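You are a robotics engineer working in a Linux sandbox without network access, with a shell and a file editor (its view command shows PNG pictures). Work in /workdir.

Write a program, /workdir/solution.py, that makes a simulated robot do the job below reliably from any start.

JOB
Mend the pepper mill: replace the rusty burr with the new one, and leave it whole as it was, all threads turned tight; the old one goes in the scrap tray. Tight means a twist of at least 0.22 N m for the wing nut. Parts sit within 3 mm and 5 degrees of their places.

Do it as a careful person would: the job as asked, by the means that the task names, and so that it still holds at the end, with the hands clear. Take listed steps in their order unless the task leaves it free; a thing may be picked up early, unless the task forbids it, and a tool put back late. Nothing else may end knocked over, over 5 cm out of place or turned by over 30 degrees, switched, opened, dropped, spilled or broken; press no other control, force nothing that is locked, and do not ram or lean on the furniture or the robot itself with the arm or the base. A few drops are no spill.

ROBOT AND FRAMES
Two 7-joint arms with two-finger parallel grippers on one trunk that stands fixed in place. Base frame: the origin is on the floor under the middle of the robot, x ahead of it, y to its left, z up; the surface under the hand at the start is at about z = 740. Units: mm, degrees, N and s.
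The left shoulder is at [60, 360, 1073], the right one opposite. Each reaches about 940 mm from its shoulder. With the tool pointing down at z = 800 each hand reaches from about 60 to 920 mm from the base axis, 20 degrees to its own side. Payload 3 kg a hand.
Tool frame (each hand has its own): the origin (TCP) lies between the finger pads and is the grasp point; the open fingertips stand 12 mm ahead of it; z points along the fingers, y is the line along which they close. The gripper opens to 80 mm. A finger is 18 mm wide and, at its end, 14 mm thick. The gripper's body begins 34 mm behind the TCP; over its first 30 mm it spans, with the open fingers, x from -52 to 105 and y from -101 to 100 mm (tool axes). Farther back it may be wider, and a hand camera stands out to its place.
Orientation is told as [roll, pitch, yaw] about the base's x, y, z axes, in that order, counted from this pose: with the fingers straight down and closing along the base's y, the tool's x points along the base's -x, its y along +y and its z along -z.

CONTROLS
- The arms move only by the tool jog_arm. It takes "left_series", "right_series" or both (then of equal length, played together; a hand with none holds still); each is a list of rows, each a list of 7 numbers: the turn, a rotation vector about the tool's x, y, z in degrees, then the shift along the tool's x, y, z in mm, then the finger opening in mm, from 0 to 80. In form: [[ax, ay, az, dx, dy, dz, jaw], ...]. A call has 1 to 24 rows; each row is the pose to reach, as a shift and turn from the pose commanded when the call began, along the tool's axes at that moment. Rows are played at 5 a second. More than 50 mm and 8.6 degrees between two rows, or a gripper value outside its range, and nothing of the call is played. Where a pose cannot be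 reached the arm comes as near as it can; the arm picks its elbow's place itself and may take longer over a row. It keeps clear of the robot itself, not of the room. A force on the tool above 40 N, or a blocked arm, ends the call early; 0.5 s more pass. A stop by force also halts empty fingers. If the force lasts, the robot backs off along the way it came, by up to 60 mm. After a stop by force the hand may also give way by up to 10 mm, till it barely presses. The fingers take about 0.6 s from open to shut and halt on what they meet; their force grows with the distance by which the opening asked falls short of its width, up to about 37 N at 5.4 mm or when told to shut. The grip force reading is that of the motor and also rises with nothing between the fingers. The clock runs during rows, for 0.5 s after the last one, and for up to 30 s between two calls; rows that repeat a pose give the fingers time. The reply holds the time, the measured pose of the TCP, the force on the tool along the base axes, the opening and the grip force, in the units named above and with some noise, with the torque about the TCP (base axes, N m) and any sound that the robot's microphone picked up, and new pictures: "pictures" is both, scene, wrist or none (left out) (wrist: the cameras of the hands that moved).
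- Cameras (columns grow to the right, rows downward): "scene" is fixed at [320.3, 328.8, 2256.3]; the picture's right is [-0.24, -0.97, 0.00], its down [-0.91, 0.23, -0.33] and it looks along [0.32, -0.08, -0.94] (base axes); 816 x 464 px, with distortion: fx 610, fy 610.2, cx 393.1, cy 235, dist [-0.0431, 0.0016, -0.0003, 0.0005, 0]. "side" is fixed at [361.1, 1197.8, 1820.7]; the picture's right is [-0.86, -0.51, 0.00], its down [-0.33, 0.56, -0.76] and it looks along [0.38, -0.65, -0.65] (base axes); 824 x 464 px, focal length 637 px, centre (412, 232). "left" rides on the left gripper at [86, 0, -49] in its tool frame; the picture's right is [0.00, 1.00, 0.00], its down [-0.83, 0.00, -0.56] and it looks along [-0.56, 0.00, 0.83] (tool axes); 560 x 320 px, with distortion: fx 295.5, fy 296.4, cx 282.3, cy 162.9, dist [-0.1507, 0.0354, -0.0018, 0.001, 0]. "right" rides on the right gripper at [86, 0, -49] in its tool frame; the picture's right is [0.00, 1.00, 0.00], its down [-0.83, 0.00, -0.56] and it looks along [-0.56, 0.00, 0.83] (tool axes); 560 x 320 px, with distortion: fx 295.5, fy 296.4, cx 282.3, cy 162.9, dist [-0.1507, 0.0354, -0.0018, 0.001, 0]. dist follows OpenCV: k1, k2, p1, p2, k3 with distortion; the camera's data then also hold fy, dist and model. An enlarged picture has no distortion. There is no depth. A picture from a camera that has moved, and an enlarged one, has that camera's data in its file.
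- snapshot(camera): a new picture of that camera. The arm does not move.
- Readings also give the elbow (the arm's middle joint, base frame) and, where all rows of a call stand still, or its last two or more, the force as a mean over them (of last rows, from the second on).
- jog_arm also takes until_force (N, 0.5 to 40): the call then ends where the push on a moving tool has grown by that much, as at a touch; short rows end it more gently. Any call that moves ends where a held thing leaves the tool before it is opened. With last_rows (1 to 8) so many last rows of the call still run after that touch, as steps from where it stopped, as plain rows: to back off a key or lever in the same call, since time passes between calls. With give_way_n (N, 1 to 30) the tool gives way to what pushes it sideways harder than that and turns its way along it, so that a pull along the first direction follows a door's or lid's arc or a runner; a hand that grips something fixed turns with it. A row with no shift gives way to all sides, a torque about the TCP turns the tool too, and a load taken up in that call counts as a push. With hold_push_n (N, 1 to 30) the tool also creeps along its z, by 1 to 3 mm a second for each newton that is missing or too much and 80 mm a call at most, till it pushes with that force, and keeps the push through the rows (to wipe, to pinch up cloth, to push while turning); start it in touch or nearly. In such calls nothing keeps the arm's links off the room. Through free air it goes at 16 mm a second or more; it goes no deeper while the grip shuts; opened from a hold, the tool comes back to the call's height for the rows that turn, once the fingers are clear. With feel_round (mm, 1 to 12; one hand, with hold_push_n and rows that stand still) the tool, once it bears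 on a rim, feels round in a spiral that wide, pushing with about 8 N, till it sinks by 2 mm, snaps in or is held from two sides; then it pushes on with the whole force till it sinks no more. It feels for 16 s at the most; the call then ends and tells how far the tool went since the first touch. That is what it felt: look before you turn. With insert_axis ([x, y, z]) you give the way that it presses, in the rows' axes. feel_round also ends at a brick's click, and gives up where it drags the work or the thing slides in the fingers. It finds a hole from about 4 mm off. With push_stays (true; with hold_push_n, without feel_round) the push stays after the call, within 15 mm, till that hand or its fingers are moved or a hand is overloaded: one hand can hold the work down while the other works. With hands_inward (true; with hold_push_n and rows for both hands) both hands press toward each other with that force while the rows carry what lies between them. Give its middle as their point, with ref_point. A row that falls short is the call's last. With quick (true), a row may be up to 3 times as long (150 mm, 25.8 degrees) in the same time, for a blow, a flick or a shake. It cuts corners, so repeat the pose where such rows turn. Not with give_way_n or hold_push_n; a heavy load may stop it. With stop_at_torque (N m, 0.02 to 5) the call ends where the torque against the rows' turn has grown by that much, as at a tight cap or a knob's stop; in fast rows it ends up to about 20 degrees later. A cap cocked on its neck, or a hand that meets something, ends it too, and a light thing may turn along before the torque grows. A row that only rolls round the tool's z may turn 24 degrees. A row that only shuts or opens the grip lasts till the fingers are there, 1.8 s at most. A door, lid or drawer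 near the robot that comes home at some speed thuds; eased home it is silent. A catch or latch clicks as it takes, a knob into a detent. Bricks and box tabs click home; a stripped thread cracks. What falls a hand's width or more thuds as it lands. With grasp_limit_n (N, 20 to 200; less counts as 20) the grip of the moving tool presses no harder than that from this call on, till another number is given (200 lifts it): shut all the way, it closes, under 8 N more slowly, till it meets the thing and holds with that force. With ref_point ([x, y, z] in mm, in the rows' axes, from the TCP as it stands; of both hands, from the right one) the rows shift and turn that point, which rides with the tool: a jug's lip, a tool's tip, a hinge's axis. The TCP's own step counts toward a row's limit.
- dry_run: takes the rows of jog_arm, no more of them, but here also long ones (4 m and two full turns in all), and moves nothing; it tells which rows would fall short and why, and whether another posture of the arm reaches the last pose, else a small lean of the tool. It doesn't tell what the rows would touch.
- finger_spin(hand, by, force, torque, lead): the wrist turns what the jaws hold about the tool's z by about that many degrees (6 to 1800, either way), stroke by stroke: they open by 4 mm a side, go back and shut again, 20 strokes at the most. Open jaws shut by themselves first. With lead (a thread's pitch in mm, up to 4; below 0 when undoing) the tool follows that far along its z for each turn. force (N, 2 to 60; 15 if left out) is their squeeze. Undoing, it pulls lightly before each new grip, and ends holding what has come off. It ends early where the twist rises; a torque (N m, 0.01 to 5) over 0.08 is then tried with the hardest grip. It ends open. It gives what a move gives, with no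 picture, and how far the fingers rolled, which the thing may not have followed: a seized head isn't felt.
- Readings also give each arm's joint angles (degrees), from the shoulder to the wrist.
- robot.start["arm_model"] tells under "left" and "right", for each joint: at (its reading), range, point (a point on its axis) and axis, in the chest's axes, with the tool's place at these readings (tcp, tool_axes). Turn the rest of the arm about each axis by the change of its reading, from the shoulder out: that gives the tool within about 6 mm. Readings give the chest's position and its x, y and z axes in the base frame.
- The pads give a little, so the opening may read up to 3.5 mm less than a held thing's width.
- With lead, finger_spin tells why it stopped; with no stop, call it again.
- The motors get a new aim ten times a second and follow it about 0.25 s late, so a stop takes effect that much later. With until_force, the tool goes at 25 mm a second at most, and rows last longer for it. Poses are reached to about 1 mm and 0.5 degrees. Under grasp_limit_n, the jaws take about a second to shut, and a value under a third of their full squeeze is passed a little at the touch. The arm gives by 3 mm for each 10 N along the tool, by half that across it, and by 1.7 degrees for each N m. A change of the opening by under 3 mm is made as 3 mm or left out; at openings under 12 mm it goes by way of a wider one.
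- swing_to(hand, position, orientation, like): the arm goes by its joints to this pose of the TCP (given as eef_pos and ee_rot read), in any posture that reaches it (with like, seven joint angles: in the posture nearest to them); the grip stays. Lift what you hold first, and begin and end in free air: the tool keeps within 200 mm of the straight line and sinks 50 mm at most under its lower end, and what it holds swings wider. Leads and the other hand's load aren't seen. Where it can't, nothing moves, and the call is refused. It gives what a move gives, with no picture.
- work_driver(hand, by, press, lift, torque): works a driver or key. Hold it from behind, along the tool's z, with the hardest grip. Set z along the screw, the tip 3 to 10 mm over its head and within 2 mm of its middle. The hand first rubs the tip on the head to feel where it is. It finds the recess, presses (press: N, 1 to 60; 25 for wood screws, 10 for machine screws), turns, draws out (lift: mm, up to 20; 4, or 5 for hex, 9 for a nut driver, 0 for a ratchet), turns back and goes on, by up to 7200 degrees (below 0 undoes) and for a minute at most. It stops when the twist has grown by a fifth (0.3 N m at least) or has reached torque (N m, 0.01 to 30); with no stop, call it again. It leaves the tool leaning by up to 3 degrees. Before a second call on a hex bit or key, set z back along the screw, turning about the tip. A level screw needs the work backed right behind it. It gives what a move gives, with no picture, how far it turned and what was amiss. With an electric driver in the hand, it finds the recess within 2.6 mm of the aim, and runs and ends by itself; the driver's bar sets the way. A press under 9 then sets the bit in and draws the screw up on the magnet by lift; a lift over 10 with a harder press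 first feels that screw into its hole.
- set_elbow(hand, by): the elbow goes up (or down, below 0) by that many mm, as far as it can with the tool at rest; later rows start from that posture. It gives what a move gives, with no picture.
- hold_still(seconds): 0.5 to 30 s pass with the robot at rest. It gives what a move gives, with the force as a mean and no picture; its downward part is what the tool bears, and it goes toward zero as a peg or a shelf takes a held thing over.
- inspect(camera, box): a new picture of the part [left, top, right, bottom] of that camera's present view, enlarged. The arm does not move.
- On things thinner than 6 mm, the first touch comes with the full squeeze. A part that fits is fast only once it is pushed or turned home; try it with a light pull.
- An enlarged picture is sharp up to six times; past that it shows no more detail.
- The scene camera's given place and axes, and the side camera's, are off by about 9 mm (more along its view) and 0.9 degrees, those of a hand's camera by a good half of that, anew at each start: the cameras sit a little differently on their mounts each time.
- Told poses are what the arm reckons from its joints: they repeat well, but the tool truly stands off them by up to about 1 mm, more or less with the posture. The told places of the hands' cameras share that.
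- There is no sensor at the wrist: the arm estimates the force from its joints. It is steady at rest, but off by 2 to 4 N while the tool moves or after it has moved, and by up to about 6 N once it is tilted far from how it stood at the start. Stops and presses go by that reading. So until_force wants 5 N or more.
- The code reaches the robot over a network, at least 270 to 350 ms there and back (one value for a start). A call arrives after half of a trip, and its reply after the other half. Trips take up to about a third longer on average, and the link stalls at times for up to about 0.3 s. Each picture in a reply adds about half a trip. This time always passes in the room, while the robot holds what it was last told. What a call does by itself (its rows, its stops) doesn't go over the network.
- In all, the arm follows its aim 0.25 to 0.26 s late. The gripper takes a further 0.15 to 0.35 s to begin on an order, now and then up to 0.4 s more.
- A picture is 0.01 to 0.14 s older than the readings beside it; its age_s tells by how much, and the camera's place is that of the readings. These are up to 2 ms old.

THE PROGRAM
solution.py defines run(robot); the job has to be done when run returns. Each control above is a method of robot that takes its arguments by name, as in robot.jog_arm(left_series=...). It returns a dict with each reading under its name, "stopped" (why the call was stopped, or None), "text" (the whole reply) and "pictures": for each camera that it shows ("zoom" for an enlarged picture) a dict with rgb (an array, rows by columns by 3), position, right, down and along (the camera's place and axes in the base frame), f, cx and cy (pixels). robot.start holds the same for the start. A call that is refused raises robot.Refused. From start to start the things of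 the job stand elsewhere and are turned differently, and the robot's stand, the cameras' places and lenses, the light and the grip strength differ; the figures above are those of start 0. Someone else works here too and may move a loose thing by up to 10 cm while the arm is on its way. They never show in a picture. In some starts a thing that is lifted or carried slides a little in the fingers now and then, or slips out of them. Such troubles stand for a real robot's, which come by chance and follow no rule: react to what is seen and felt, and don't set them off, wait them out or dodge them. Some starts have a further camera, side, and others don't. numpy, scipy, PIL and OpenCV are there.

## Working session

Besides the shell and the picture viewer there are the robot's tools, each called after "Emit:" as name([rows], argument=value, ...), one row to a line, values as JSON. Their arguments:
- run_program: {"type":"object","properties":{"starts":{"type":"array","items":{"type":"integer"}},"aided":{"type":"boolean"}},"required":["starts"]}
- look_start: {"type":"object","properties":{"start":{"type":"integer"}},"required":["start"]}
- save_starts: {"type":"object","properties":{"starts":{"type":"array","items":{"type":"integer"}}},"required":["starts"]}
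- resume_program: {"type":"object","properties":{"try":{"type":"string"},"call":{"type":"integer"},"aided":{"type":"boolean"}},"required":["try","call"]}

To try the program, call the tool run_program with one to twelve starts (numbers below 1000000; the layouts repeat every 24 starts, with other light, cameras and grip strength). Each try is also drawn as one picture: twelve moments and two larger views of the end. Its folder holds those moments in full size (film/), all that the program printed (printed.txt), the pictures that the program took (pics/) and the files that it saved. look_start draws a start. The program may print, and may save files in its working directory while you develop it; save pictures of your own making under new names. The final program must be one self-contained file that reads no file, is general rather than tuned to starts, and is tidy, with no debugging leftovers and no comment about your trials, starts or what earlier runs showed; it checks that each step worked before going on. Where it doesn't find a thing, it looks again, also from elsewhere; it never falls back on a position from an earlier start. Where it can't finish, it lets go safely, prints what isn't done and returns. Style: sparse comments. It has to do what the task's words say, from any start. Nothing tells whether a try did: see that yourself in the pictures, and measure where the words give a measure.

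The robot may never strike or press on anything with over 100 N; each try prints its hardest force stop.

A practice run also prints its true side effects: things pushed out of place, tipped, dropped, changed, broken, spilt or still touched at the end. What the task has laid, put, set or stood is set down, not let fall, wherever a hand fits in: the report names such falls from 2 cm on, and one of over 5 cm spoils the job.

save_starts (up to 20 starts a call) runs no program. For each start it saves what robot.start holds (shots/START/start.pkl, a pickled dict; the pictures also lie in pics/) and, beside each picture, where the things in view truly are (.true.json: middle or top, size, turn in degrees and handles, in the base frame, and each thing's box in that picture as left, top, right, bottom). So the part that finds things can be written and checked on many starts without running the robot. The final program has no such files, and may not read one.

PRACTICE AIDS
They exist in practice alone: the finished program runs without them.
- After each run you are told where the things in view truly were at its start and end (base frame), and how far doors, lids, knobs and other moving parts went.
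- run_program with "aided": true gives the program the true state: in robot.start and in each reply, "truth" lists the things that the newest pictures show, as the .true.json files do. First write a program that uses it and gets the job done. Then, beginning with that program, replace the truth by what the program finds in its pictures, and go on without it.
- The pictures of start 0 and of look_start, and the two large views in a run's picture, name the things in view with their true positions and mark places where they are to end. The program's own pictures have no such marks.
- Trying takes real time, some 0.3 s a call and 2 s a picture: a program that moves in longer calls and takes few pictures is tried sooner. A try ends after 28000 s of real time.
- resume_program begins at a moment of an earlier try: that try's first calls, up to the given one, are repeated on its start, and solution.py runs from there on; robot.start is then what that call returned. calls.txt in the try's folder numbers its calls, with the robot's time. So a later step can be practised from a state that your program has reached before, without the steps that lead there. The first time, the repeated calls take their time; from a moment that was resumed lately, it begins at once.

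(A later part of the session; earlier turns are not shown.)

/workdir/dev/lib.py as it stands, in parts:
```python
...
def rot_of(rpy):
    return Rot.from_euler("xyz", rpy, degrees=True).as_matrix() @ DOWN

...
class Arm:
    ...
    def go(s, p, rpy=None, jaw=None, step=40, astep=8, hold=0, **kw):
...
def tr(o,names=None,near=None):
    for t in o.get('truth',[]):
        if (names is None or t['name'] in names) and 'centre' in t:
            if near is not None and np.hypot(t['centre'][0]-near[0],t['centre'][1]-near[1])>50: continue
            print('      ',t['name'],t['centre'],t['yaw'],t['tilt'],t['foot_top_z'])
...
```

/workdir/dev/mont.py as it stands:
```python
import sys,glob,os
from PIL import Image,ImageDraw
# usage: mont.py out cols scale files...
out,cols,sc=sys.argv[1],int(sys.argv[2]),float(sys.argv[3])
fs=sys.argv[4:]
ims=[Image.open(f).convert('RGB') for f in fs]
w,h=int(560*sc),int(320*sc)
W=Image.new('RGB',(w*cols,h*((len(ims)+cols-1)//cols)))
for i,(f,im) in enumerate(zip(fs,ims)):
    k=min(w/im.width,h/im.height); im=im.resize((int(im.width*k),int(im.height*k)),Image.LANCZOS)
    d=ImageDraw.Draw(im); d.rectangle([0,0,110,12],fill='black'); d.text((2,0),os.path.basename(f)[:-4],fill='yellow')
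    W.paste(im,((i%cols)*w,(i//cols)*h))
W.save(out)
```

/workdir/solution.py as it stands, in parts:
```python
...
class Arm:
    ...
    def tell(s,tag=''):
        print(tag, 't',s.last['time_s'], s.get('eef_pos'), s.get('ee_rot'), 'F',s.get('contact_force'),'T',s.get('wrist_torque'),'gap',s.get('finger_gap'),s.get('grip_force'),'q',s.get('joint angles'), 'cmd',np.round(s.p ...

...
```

View /tmp/m1.png

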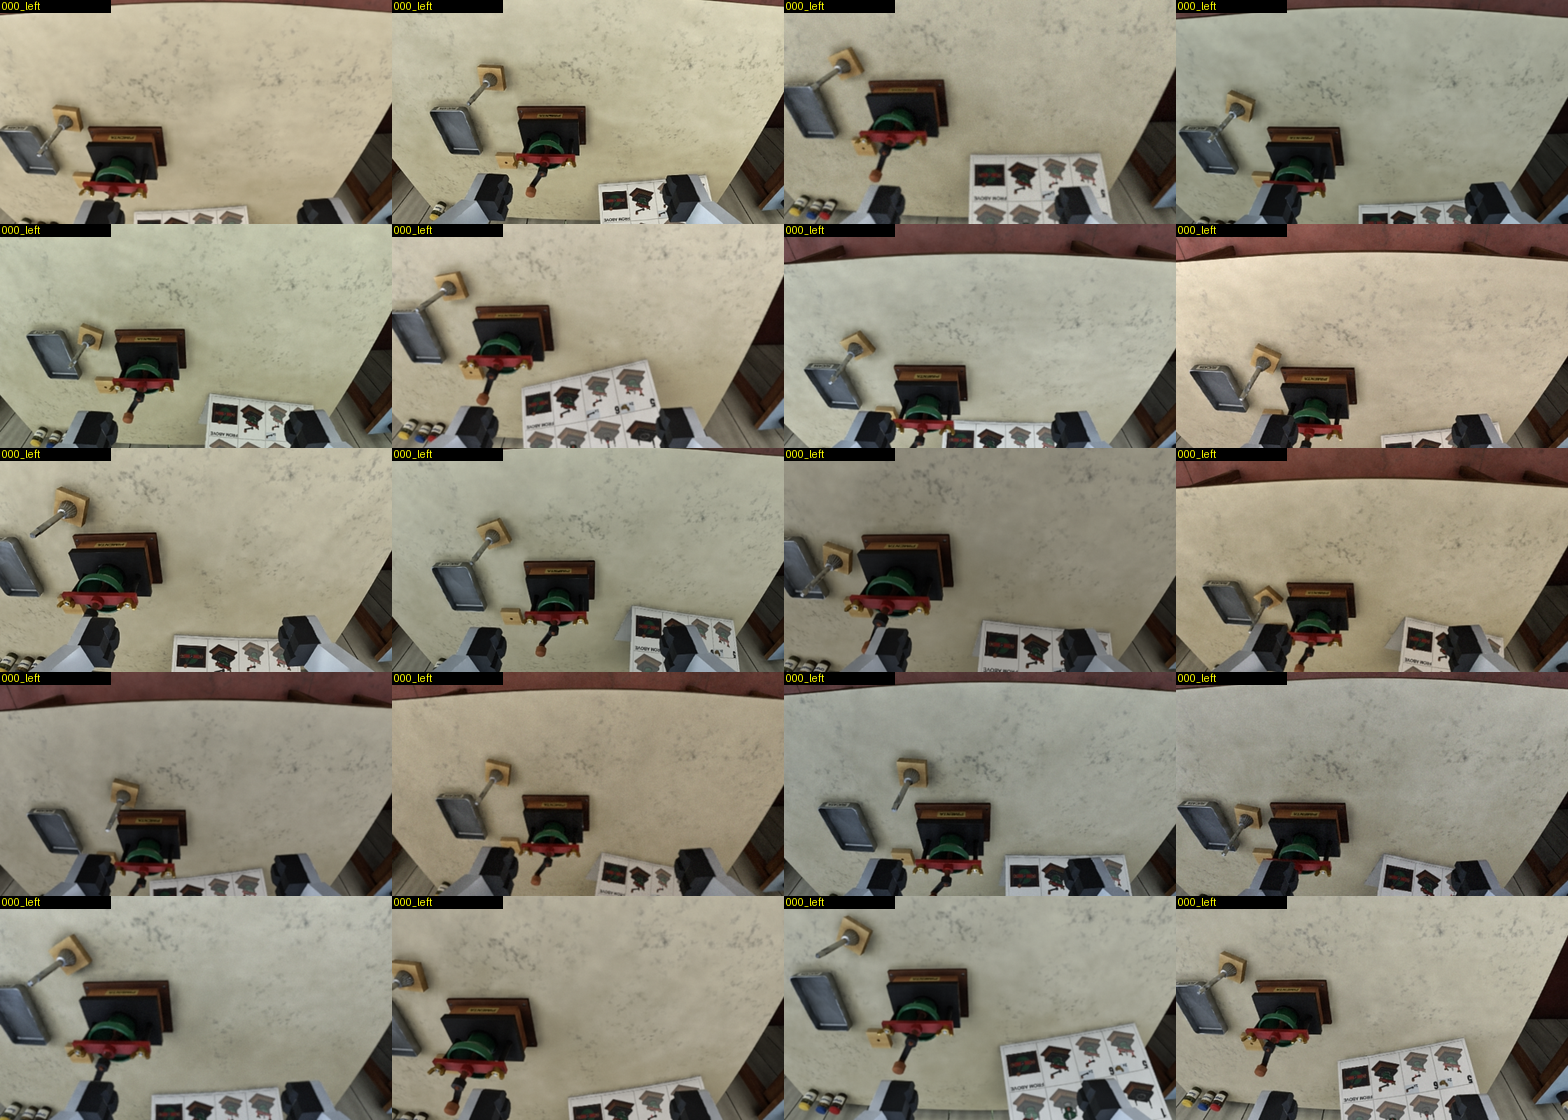

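```bash
cd /workdir; sed -n 140,150p runs/011_start0/calls.txt | cut -c1-200; cat runs/011_start0/printed.txt | head -30 | cut -c1-250
cat dev/lib.py > solution.py; cat >> solution.py <<'E'

def zoom_at(robot, cam, pic, P, half):
    A=np.array([pic['right'],pic['down'],pic['along']]); q=(np.array(P,float)-pic['position'])@A.T
    u=pic['cx']+pic['f']*q[0]/q[2]; v=pic['cy']+pic['f']*q[1]/q[2]; h=half*pic['f']/q[2]
    box=[int(max(0,u-h*1.75)),int(max(0,v-h)),int(min(560,u+h*1.75)),int(min(320,v+h))]
    return robot.inspect(camera=cam,box=box)

def view(L,P,yaw,pitch,dist,half):
    R=rot_of([0,pitch,yaw]); along=R@np.array([-0.56,0,0.83])
    p=np.array(P,float)-along*dist-R@np.array([86,0,-49.])
    L.go([L.p[0],L.p[1],960]); L.go([p[0],p[1],960],[0,pitch,yaw]); o=L.go(p,hold=2,pictures='wrist')
    print(P,yaw,pitch,np.round(p), o['time_s'])
    zoom_at(L.r,'left',o['pictures']['left'],P,half)
    return o

def run(robot):
    L=Arm(robot,'left'); L.jaw=80
    o=robot.snapshot(camera='scene'); tr(o)
    T={t['name']+str(i):t for i,t in enumerate(o['truth'])}
    for yaw in (0,-90,60):
        view(L,[740,440,752],yaw,20,170,70)
    for yaw in (0,-90):
        view(L,[740,440,752],yaw,-20,230,70)
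    for yaw in (0,-90,-45):
        view(L,[620,420,750],yaw,25,150,28)
    for yaw in (0,-90):
        view(L,[620,420,750],yaw,-25,220,28)
    view(L,[740,320,750],0,25,200,60)
    view(L,[740,320,750],-90,25,200,90)
    L.go([L.p[0],L.p[1],1000])
E
```

```text
140 349.7 s jog_arm
141 351.9 s jog_arm
142 354.0 s jog_arm
143 356.9 s jog_arm
144 358.9 s jog_arm
145 361.0 s jog_arm
146 363.3 s jog_arm
147 366.8 s jog_arm
148 369.2 s jog_arm
 t 313.8 [720.6 180.7 980.8] [  0.   -0.2 -89.9] F [ 0.   1.7 -1.2] T [-0.09  0.13  0.06] gap 17.8 0.1 q [ 13.2  28.6   2.3  91.9  -1.1  59.5 -74.1] cmd [720. 180. 980.]
 t 316.0 [757.4 122.  950.4] [ -0.2 -45.1 -89.7] F [-1.2  1.   0.4] T [ 0.   -0.29  0.21] gap 17.8 0.0 q [  -6.6   40.6   22.4   87.2   38.9   52.7 -103.8] cmd [756. 122. 950.]
settle 3 [ 0.3 -0.3 -0.2]
at rim t 325.9 [755.7 122.3 878. ] [ -0.2 -45.1 -89.7] F [-0.9  0.5  0.4] T [ 0.17 -0.32  0.18] gap 17.8 0.1 q [  -6.4   47.3   22.8   87.    39.3   47.8 -108.4] cmd [754.7 121.9 877.4]
grip t 328.4 [755.7 122.2 878.1] [ -0.5 -45.1 -89.6] F [-1.   0.   0.7] T [ 0.21 -0.2   0.14] gap 4.1 36.7 q [  -6.4   47.3   22.7   86.9   39.2   48.  -108.2] cmd [754.7 121.9 877.4]
lift t 331.1 [755.5 122.4 897.5] [  0.  -45.3 -89.9] F [-0.2  0.7 -6.6] T [0.07 0.   0.05] gap 4.1 36.8 q [  -6.9   45.2   23.1   87.7   39.4   48.7 -107.5] cmd [754.7 121.9 897.4]
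       green hopper [799.0, 120.0, 859.0] -89.0 1 [826.0, 892.0]
       rusty burr [800.0, 120.0, 861.0] -90.0 0 [793.0, 929.0]
lift t 335.3 [ 755.5  122.4 1013. ] [  0.  -45.3 -89.9] F [-1.  -0.2 -6.6] T [ 0.07 -0.09  0.05] gap 4.1 36.6 q [  -6.6   35.3   21.8   86.6   39.    57.3 -100.3] cmd [ 754.7  121.9 1012.4]
       green hopper [799.0, 120.0, 974.0] -89.0 1 [941.0, 1007.0]
       rusty burr [800.0, 120.0, 861.0] -90.0 0 [793.0, 929.0]
back t 341.7 [755.3 122.2 897.7] [  0.  -45.3 -89.9] F [-1.9  0.3 -4.5] T [0.15 0.03 0.36] gap 4.1 36.5 q [  -6.2   45.    22.3   87.7   40.1   48.9 -107.8] cmd [754.7 121.9 897.4]
       green hopper [799.0, 120.0, 859.0] -89.0 1 [826.0, 892.0]
       rusty burr [800.0, 120.0, 861.0] -90.0 0 [793.0, 929.0]
STOP stopped in row 12 (left hand): the force on the tool changed by as much as was asked; the commanded pose now lies on the row's line, as far along as the tool got
back t 345.1 [755.9 122.  878.1] [  0.3 -45.2 -90.1] F [ 0.   0.  -2.8] T [ 0.2  -0.22  0.33] gap 4.1 37.2 q [  -6.1   47.1   22.3   87.2   40.    47.6 -109. ] cmd [755.9 122.  878.1]
       green hopper [800.0, 120.0, 840.0] -89.0 0 [808.0, 872.0]
       rusty burr [800.0, 120.0, 861.0] -90.0 0 [793.0, 929.0]
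lift t 349.7 [ 756.3  121.9 1013.6] [  0.1 -45.3 -89.9] F [-2.3 -0.3 -5.1] T [ 0.13 -0.15  0.17] gap 4.1 36.7 q [ -7.5  35.6  23.1  86.4  38.   57.  -99.8] cmd [ 755.9  122.  1013.1]
       green hopper [800.0, 119.0, 975.0] -90.0 1 [942.0, 1008.0]
       rusty burr [800.0, 120.0, 861.0] -90.0 0 [793.0, 929.0]
STOP stopped in row 10 (left hand): the force on the tool changed by as much as was asked; the commanded pose now lies on the row's line, as far along as the tool got
park t 356.9 [559.8 229.5 810.6] [  0.3 -45.2 -90. ] F [-1.1  1.  -3.7] T [-0.02 -0.25  0.22] gap 4.1 37.1 q [ -18.5   28.    23.5  129.8   61.7   39.9 -141.8] cmd [559.8 229.5 810.6]
       green hopper [604.0, 227.0, 772.0] -89.0 0 [740.0, 804.0]
       green hopper [604.0, 227.0, 772.0] -89.0 0 [740.0, 804.0]
 t 369.2 [769.9 124.8 959.1] [  0.  -44.8  -9.9] F [-0.4 -0.5 -2.3] T [ 0.19 -0.42  0.04] gap 40.0 0.1 q [ 31.8  33.2 -17.6 108.7 -20.6  -5.4  32.2] cmd [770. 125. 960.]
```

Emit:
resume_program(try="011_start0", call=147, aided=true)

```text
start 0: the program ran to its end; ended at 460 s after 50 calls; force stops 0; side effects: none; picture: runs/020_start0/film.png
truly, at the start (base frame, mm): burr middle [716.0, -80.0, 813.0], turned -107.0 degrees; green hopper middle [800.0, 120.0, 840.0], turned -90.0 degrees; red bridge middle [800.0, 120.0, 883.0], turned -90.0 degrees; crank middle [833.0, 101.0, 927.0], turned -30.0 degrees; wing nut middle [800.0, 180.0, 892.0], turned -90.0 degrees; wing nut middle [800.0, 60.0, 892.0], turned -90.0 degrees; rusty burr middle [800.0, 120.0, 861.0], turned -90.0 degrees; scrap tray top [820.0, -195.0, 744.0], turned -90.0 degrees; spindle block middle [716.0, -80.0, 750.0], turned -107.0 degrees; scrap tray middle [820.0, -195.0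, 754.0], turned -90.0 degrees
truly, at the end (base frame, mm): burr middle [716.0, -80.0, 813.0], turned -107.0 degrees; green hopper middle [604.0, 227.0, 772.0], turned -89.0 degrees; red bridge middle [741.0, 320.0, 751.0], turned -90.0 degrees; crank middle [774.0, 421.0, 757.0], turned -30.0 degrees; wing nut middle [538.0, 460.0, 750.0], turned 17.0 degrees; wing nut middle [620.0, 331.0, 750.0], turned 1.0 degrees; rusty burr middle [800.0, 120.0, 861.0], turned -90.0 degrees; scrap tray top [820.0, -195.0, 744.0], turned -90.0 degrees; spindle block middle [716.0, -80.0, 750.0], turned -107.0 degrees; scrap tray middle [820.0, -195.0, 754.0], turned -90.0 degrees; leaflet middle [1077.0, 543.0, 873.0], turned -87.0 degrees
       burr [716.0, -80.0, 813.0] -107.0 0 [745.0, 881.0]
       green hopper [604.0, 227.0, 772.0] -89.0 0 [740.0, 804.0]
       red bridge [741.0, 320.0, 751.0] -90.0 0 [740.0, 762.0]
       crank [774.0, 421.0, 757.0] -30.0 0 [740.0, 774.0]
       wing nut [619.0, 420.0, 750.0] 1.0 0 [740.0, 761.0]
       wing nut [620.0, 331.0, 750.0] 1.0 0 [740.0, 761.0]
       rusty burr [800.0, 120.0, 861.0] -90.0 0 [793.0, 929.0]
       spindle block [716.0, -80.0, 750.0] -107.0 0 [740.0, 760.0]
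       spindle block [950.0, -60.0, 750.0] -90.0 0 [740.0, 760.0]
       scrap tray [820.0, -195.0, 754.0] -90.0 0 [740.0, 768.0]
[740, 440, 752] 0 20 [763. 440. 842.] 373.6
[740, 440, 752] -90 20 [740. 417. 842.] 380.9
[740, 440, 752] 60 20 [751. 460. 842.] 389.8
[740, 440, 752] 0 -20 [651. 440. 871.] 396.6
[740, 440, 752] -90 -20 [740. 529. 871.] 403.8
[620, 420, 750] 0 25 [654. 420. 818.] 411.4
[620, 420, 750] -90 25 [620. 386. 818.] 419.1
[620, 420, 750] -45 25 [644. 396. 818.] 425.7
[620, 420, 750] 0 -25 [530. 420. 855.] 433.0
[620, 420, 750] -90 -25 [620. 510. 855.] 440.5
[740, 320, 750] 0 25 [766. 320. 867.] 449.3
[740, 320, 750] -90 25 [740. 294. 867.] 457.6
```

```bash
cd /workdir; ls runs/020_start0/pics; python dev/mont.py /tmp/m1.png 3 1 runs/020_start0/pics/*zoom.png; python dev/mont.py /tmp/m2.png 4 0.6 runs/020_start0/pics/*left.png
```

```text
190_left.json
190_left.png
191_scene.json
191_scene.png
194_left.json
194_left.png
195_zoom.json
195_zoom.png
198_left.json
198_left.png
199_zoom.json
199_zoom.png
203_left.json
203_left.png
204_zoom.json
204_zoom.png
207_left.json
207_left.png
208_zoom.json
208_zoom.png
211_left.json
211_left.png
212_zoom.json
212_zoom.png
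216_left.json
216_left.png
217_zoom.json
217_zoom.png
220_left.json
220_left.png
221_zoom.json
221_zoom.png
224_left.json
224_left.png
225_zoom.json
225_zoom.png
228_left.json
228_left.png
230_zoom.json
230_zoom.png
233_left.json
233_left.png
234_zoom.json
234_zoom.png
237_left.json
237_left.png
238_zoom.json
238_zoom.png
242_left.json
242_left.png
243_zoom.json
243_zoom.png
```

View /tmp/m1.png

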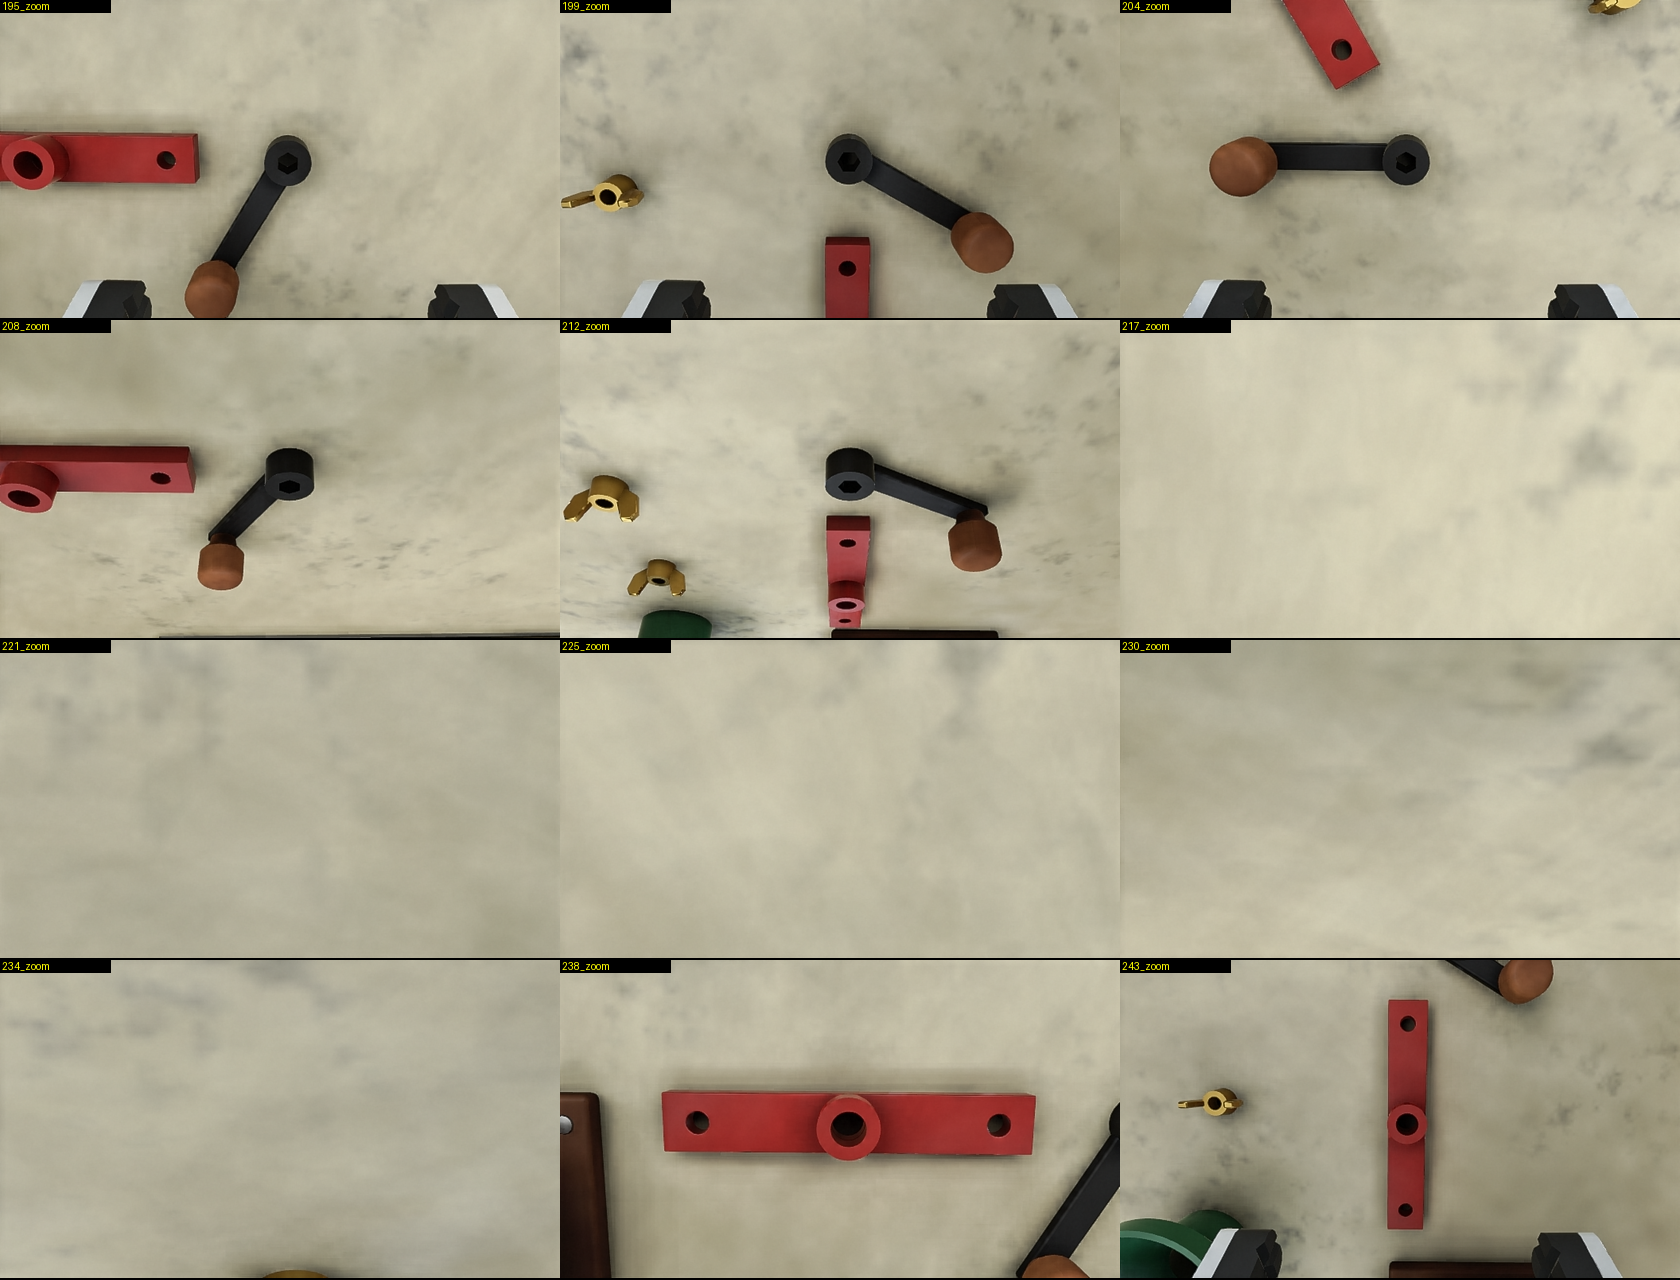

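View /tmp/m2.png

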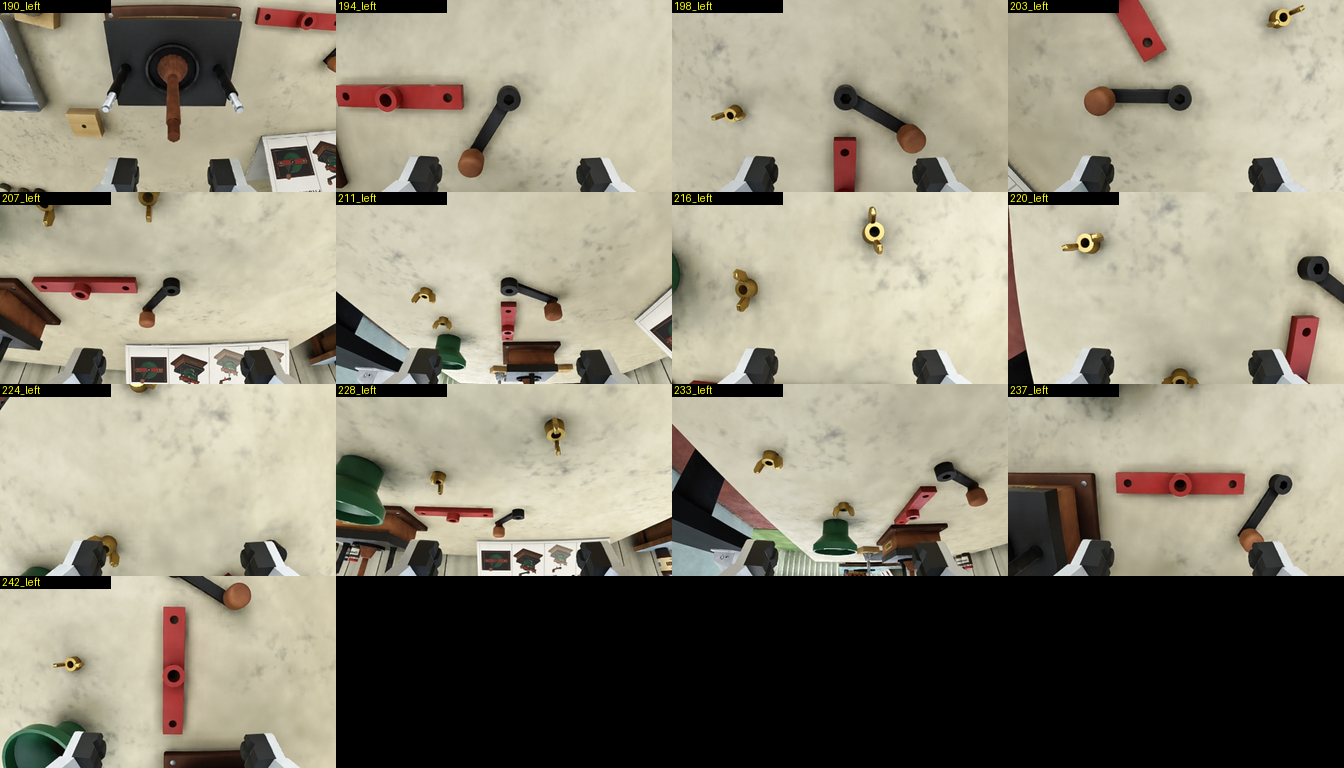

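```bash
cd /workdir
python - <<'E'
s=open('solution.py').read()
i=s.index('    for yaw in (0,-90,60):')
s=s[:i]+'''    for yaw,pitch,d in ((0,25,150),(-90,25,150),(-45,10,150),(-90,-25,200),(0,-25,200),(-90,-40,240)):
        P=[t for t in robot.snapshot(camera='scene')['truth'] if t['name']=='wing nut']
        P=max(P,key=lambda t:t['centre'][1])['centre']
        view(L,P,yaw,pitch,d,22)
    L.go([L.p[0],L.p[1],1000]); L.go([600,100,1000],[0,-45,-35])
    for jaw in (80,40,12):
        L.go(L.p,jaw=jaw,hold=4,pictures='wrist'); L.tell()
    L.jaw=80
    view(L,[716,-80,815],-35,-40,260,80)
    view(L,[716,-80,800],-35,0,260,80)
    L.go([L.p[0],L.p[1],1000])
'''
open('solution.py','w').write(s)
E
```

```text
(no output)
```

Emit:
resume_program(try="020_start0", call=197, aided=true)

```text
start 0: the program ran to its end; ended at 535 s after 45 calls; force stops 0; side effects: none; picture: runs/021_start0/film.png
truly, at the start (base frame, mm): burr middle [716.0, -80.0, 813.0], turned -107.0 degrees; green hopper middle [800.0, 120.0, 840.0], turned -90.0 degrees; red bridge middle [800.0, 120.0, 883.0], turned -90.0 degrees; crank middle [833.0, 101.0, 927.0], turned -30.0 degrees; wing nut middle [800.0, 180.0, 892.0], turned -90.0 degrees; wing nut middle [800.0, 60.0, 892.0], turned -90.0 degrees; rusty burr middle [800.0, 120.0, 861.0], turned -90.0 degrees; scrap tray top [820.0, -195.0, 744.0], turned -90.0 degrees; spindle block middle [716.0, -80.0, 750.0], turned -107.0 degrees; scrap tray middle [820.0, -195.0, 754.0], turned -90.0 degrees
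truly, at the end (base frame, mm): burr middle [716.0, -80.0, 813.0], turned -107.0 degrees; green hopper middle [604.0, 227.0, 772.0], turned -89.0 degrees; red bridge middle [741.0, 320.0, 751.0], turned -90.0 degrees; crank middle [774.0, 421.0, 757.0], turned -30.0 degrees; wing nut middle [538.0, 460.0, 750.0], turned 17.0 degrees; wing nut middle [620.0, 331.0, 750.0], turned 1.0 degrees; rusty burr middle [800.0, 120.0, 861.0], turned -90.0 degrees; scrap tray top [820.0, -195.0, 744.0], turned -90.0 degrees; spindle block middle [716.0, -80.0, 750.0], turned -107.0 degrees; scrap tray middle [820.0, -195.0, 754.0], turned -90.0 degrees; spindle block middle [950.0, -60.0, 750.0], turned -90.0 degrees
       burr [716.0, -80.0, 813.0] -107.0 0 [745.0, 881.0]
       green hopper [604.0, 227.0, 772.0] -89.0 0 [740.0, 804.0]
       red bridge [741.0, 320.0, 751.0] -90.0 0 [740.0, 762.0]
       crank [774.0, 421.0, 757.0] -30.0 0 [740.0, 774.0]
       wing nut [538.0, 460.0, 750.0] 17.0 0 [740.0, 761.0]
       wing nut [620.0, 331.0, 750.0] 1.0 0 [740.0, 761.0]
       rusty burr [800.0, 120.0, 861.0] -90.0 0 [793.0, 929.0]
       spindle block [716.0, -80.0, 750.0] -107.0 0 [740.0, 760.0]
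       scrap tray [820.0, -195.0, 754.0] -90.0 0 [740.0, 768.0]
       leaflet [1077.0, 543.0, 873.0] -87.0 0 [740.0, 1005.0]
[538.0, 460.0, 750.0] 0 25 [572. 460. 818.] 469.5
[538.0, 460.0, 750.0] -90 25 [538. 426. 818.] 477.5
[538.0, 460.0, 750.0] -45 10 [549. 449. 824.] 484.3
[538.0, 460.0, 750.0] -90 -25 [538. 533. 845.] 491.5
[538.0, 460.0, 750.0] 0 -25 [465. 460. 845.] 499.4
[538.0, 460.0, 750.0] -90 -40 [538. 594. 834.] 507.8
 t 515.7 [599.8  99.9 999.8] [ -0.3 -44.9 -35. ] F [-0.7 -0.3 -1.9] T [ 0.02 -0.41  0.21] gap 79.9 0.0 q [  29.5    8.5    4.3  126.8   99.5    0.8 -100.8] cmd [ 600.  100. 1000.]
 t 518.1 [599.9  99.9 999.8] [ -0.3 -44.9 -35. ] F [-0.5 -0.3 -1.9] T [ 0.03 -0.41  0.19] gap 40.0 0.0 q [  29.5    8.5    4.3  126.8   99.5    0.8 -100.8] cmd [ 600.  100. 1000.]
 t 520.5 [599.8  99.8 999.8] [ -0.3 -44.9 -35. ] F [-0.5 -0.3 -1.9] T [ 0.03 -0.41  0.21] gap 11.8 0.0 q [  29.5    8.5    4.3  126.8   99.5    0.8 -100.8] cmd [ 600.  100. 1000.]
[716, -80, 815] -35 -40 [591.   8. 904.] 527.4
[716, -80, 800] -35 0 [667. -46. 967.] 533.2
```

```bash
cd /workdir; ls runs/021_start0/pics/*.png | xargs -n1 basename | tr '\n' ' '; python dev/mont.py /tmp/m1.png 3 1 runs/021_start0/pics/*zoom.png $(ls runs/021_start0/pics/*left.png | tail -5 | head -3)
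```

```text
246_scene.png 247_scene.png 250_left.png 251_zoom.png 252_scene.png 255_left.png 256_zoom.png 257_scene.png 260_left.png 261_zoom.png 262_scene.png 265_left.png 266_zoom.png 267_scene.png 270_left.png 271_zoom.png 272_scene.png 275_left.png 276_zoom.png 279_left.png 280_left.png 281_left.png 284_left.png 286_zoom.png 289_left.png 290_zoom.png 
```

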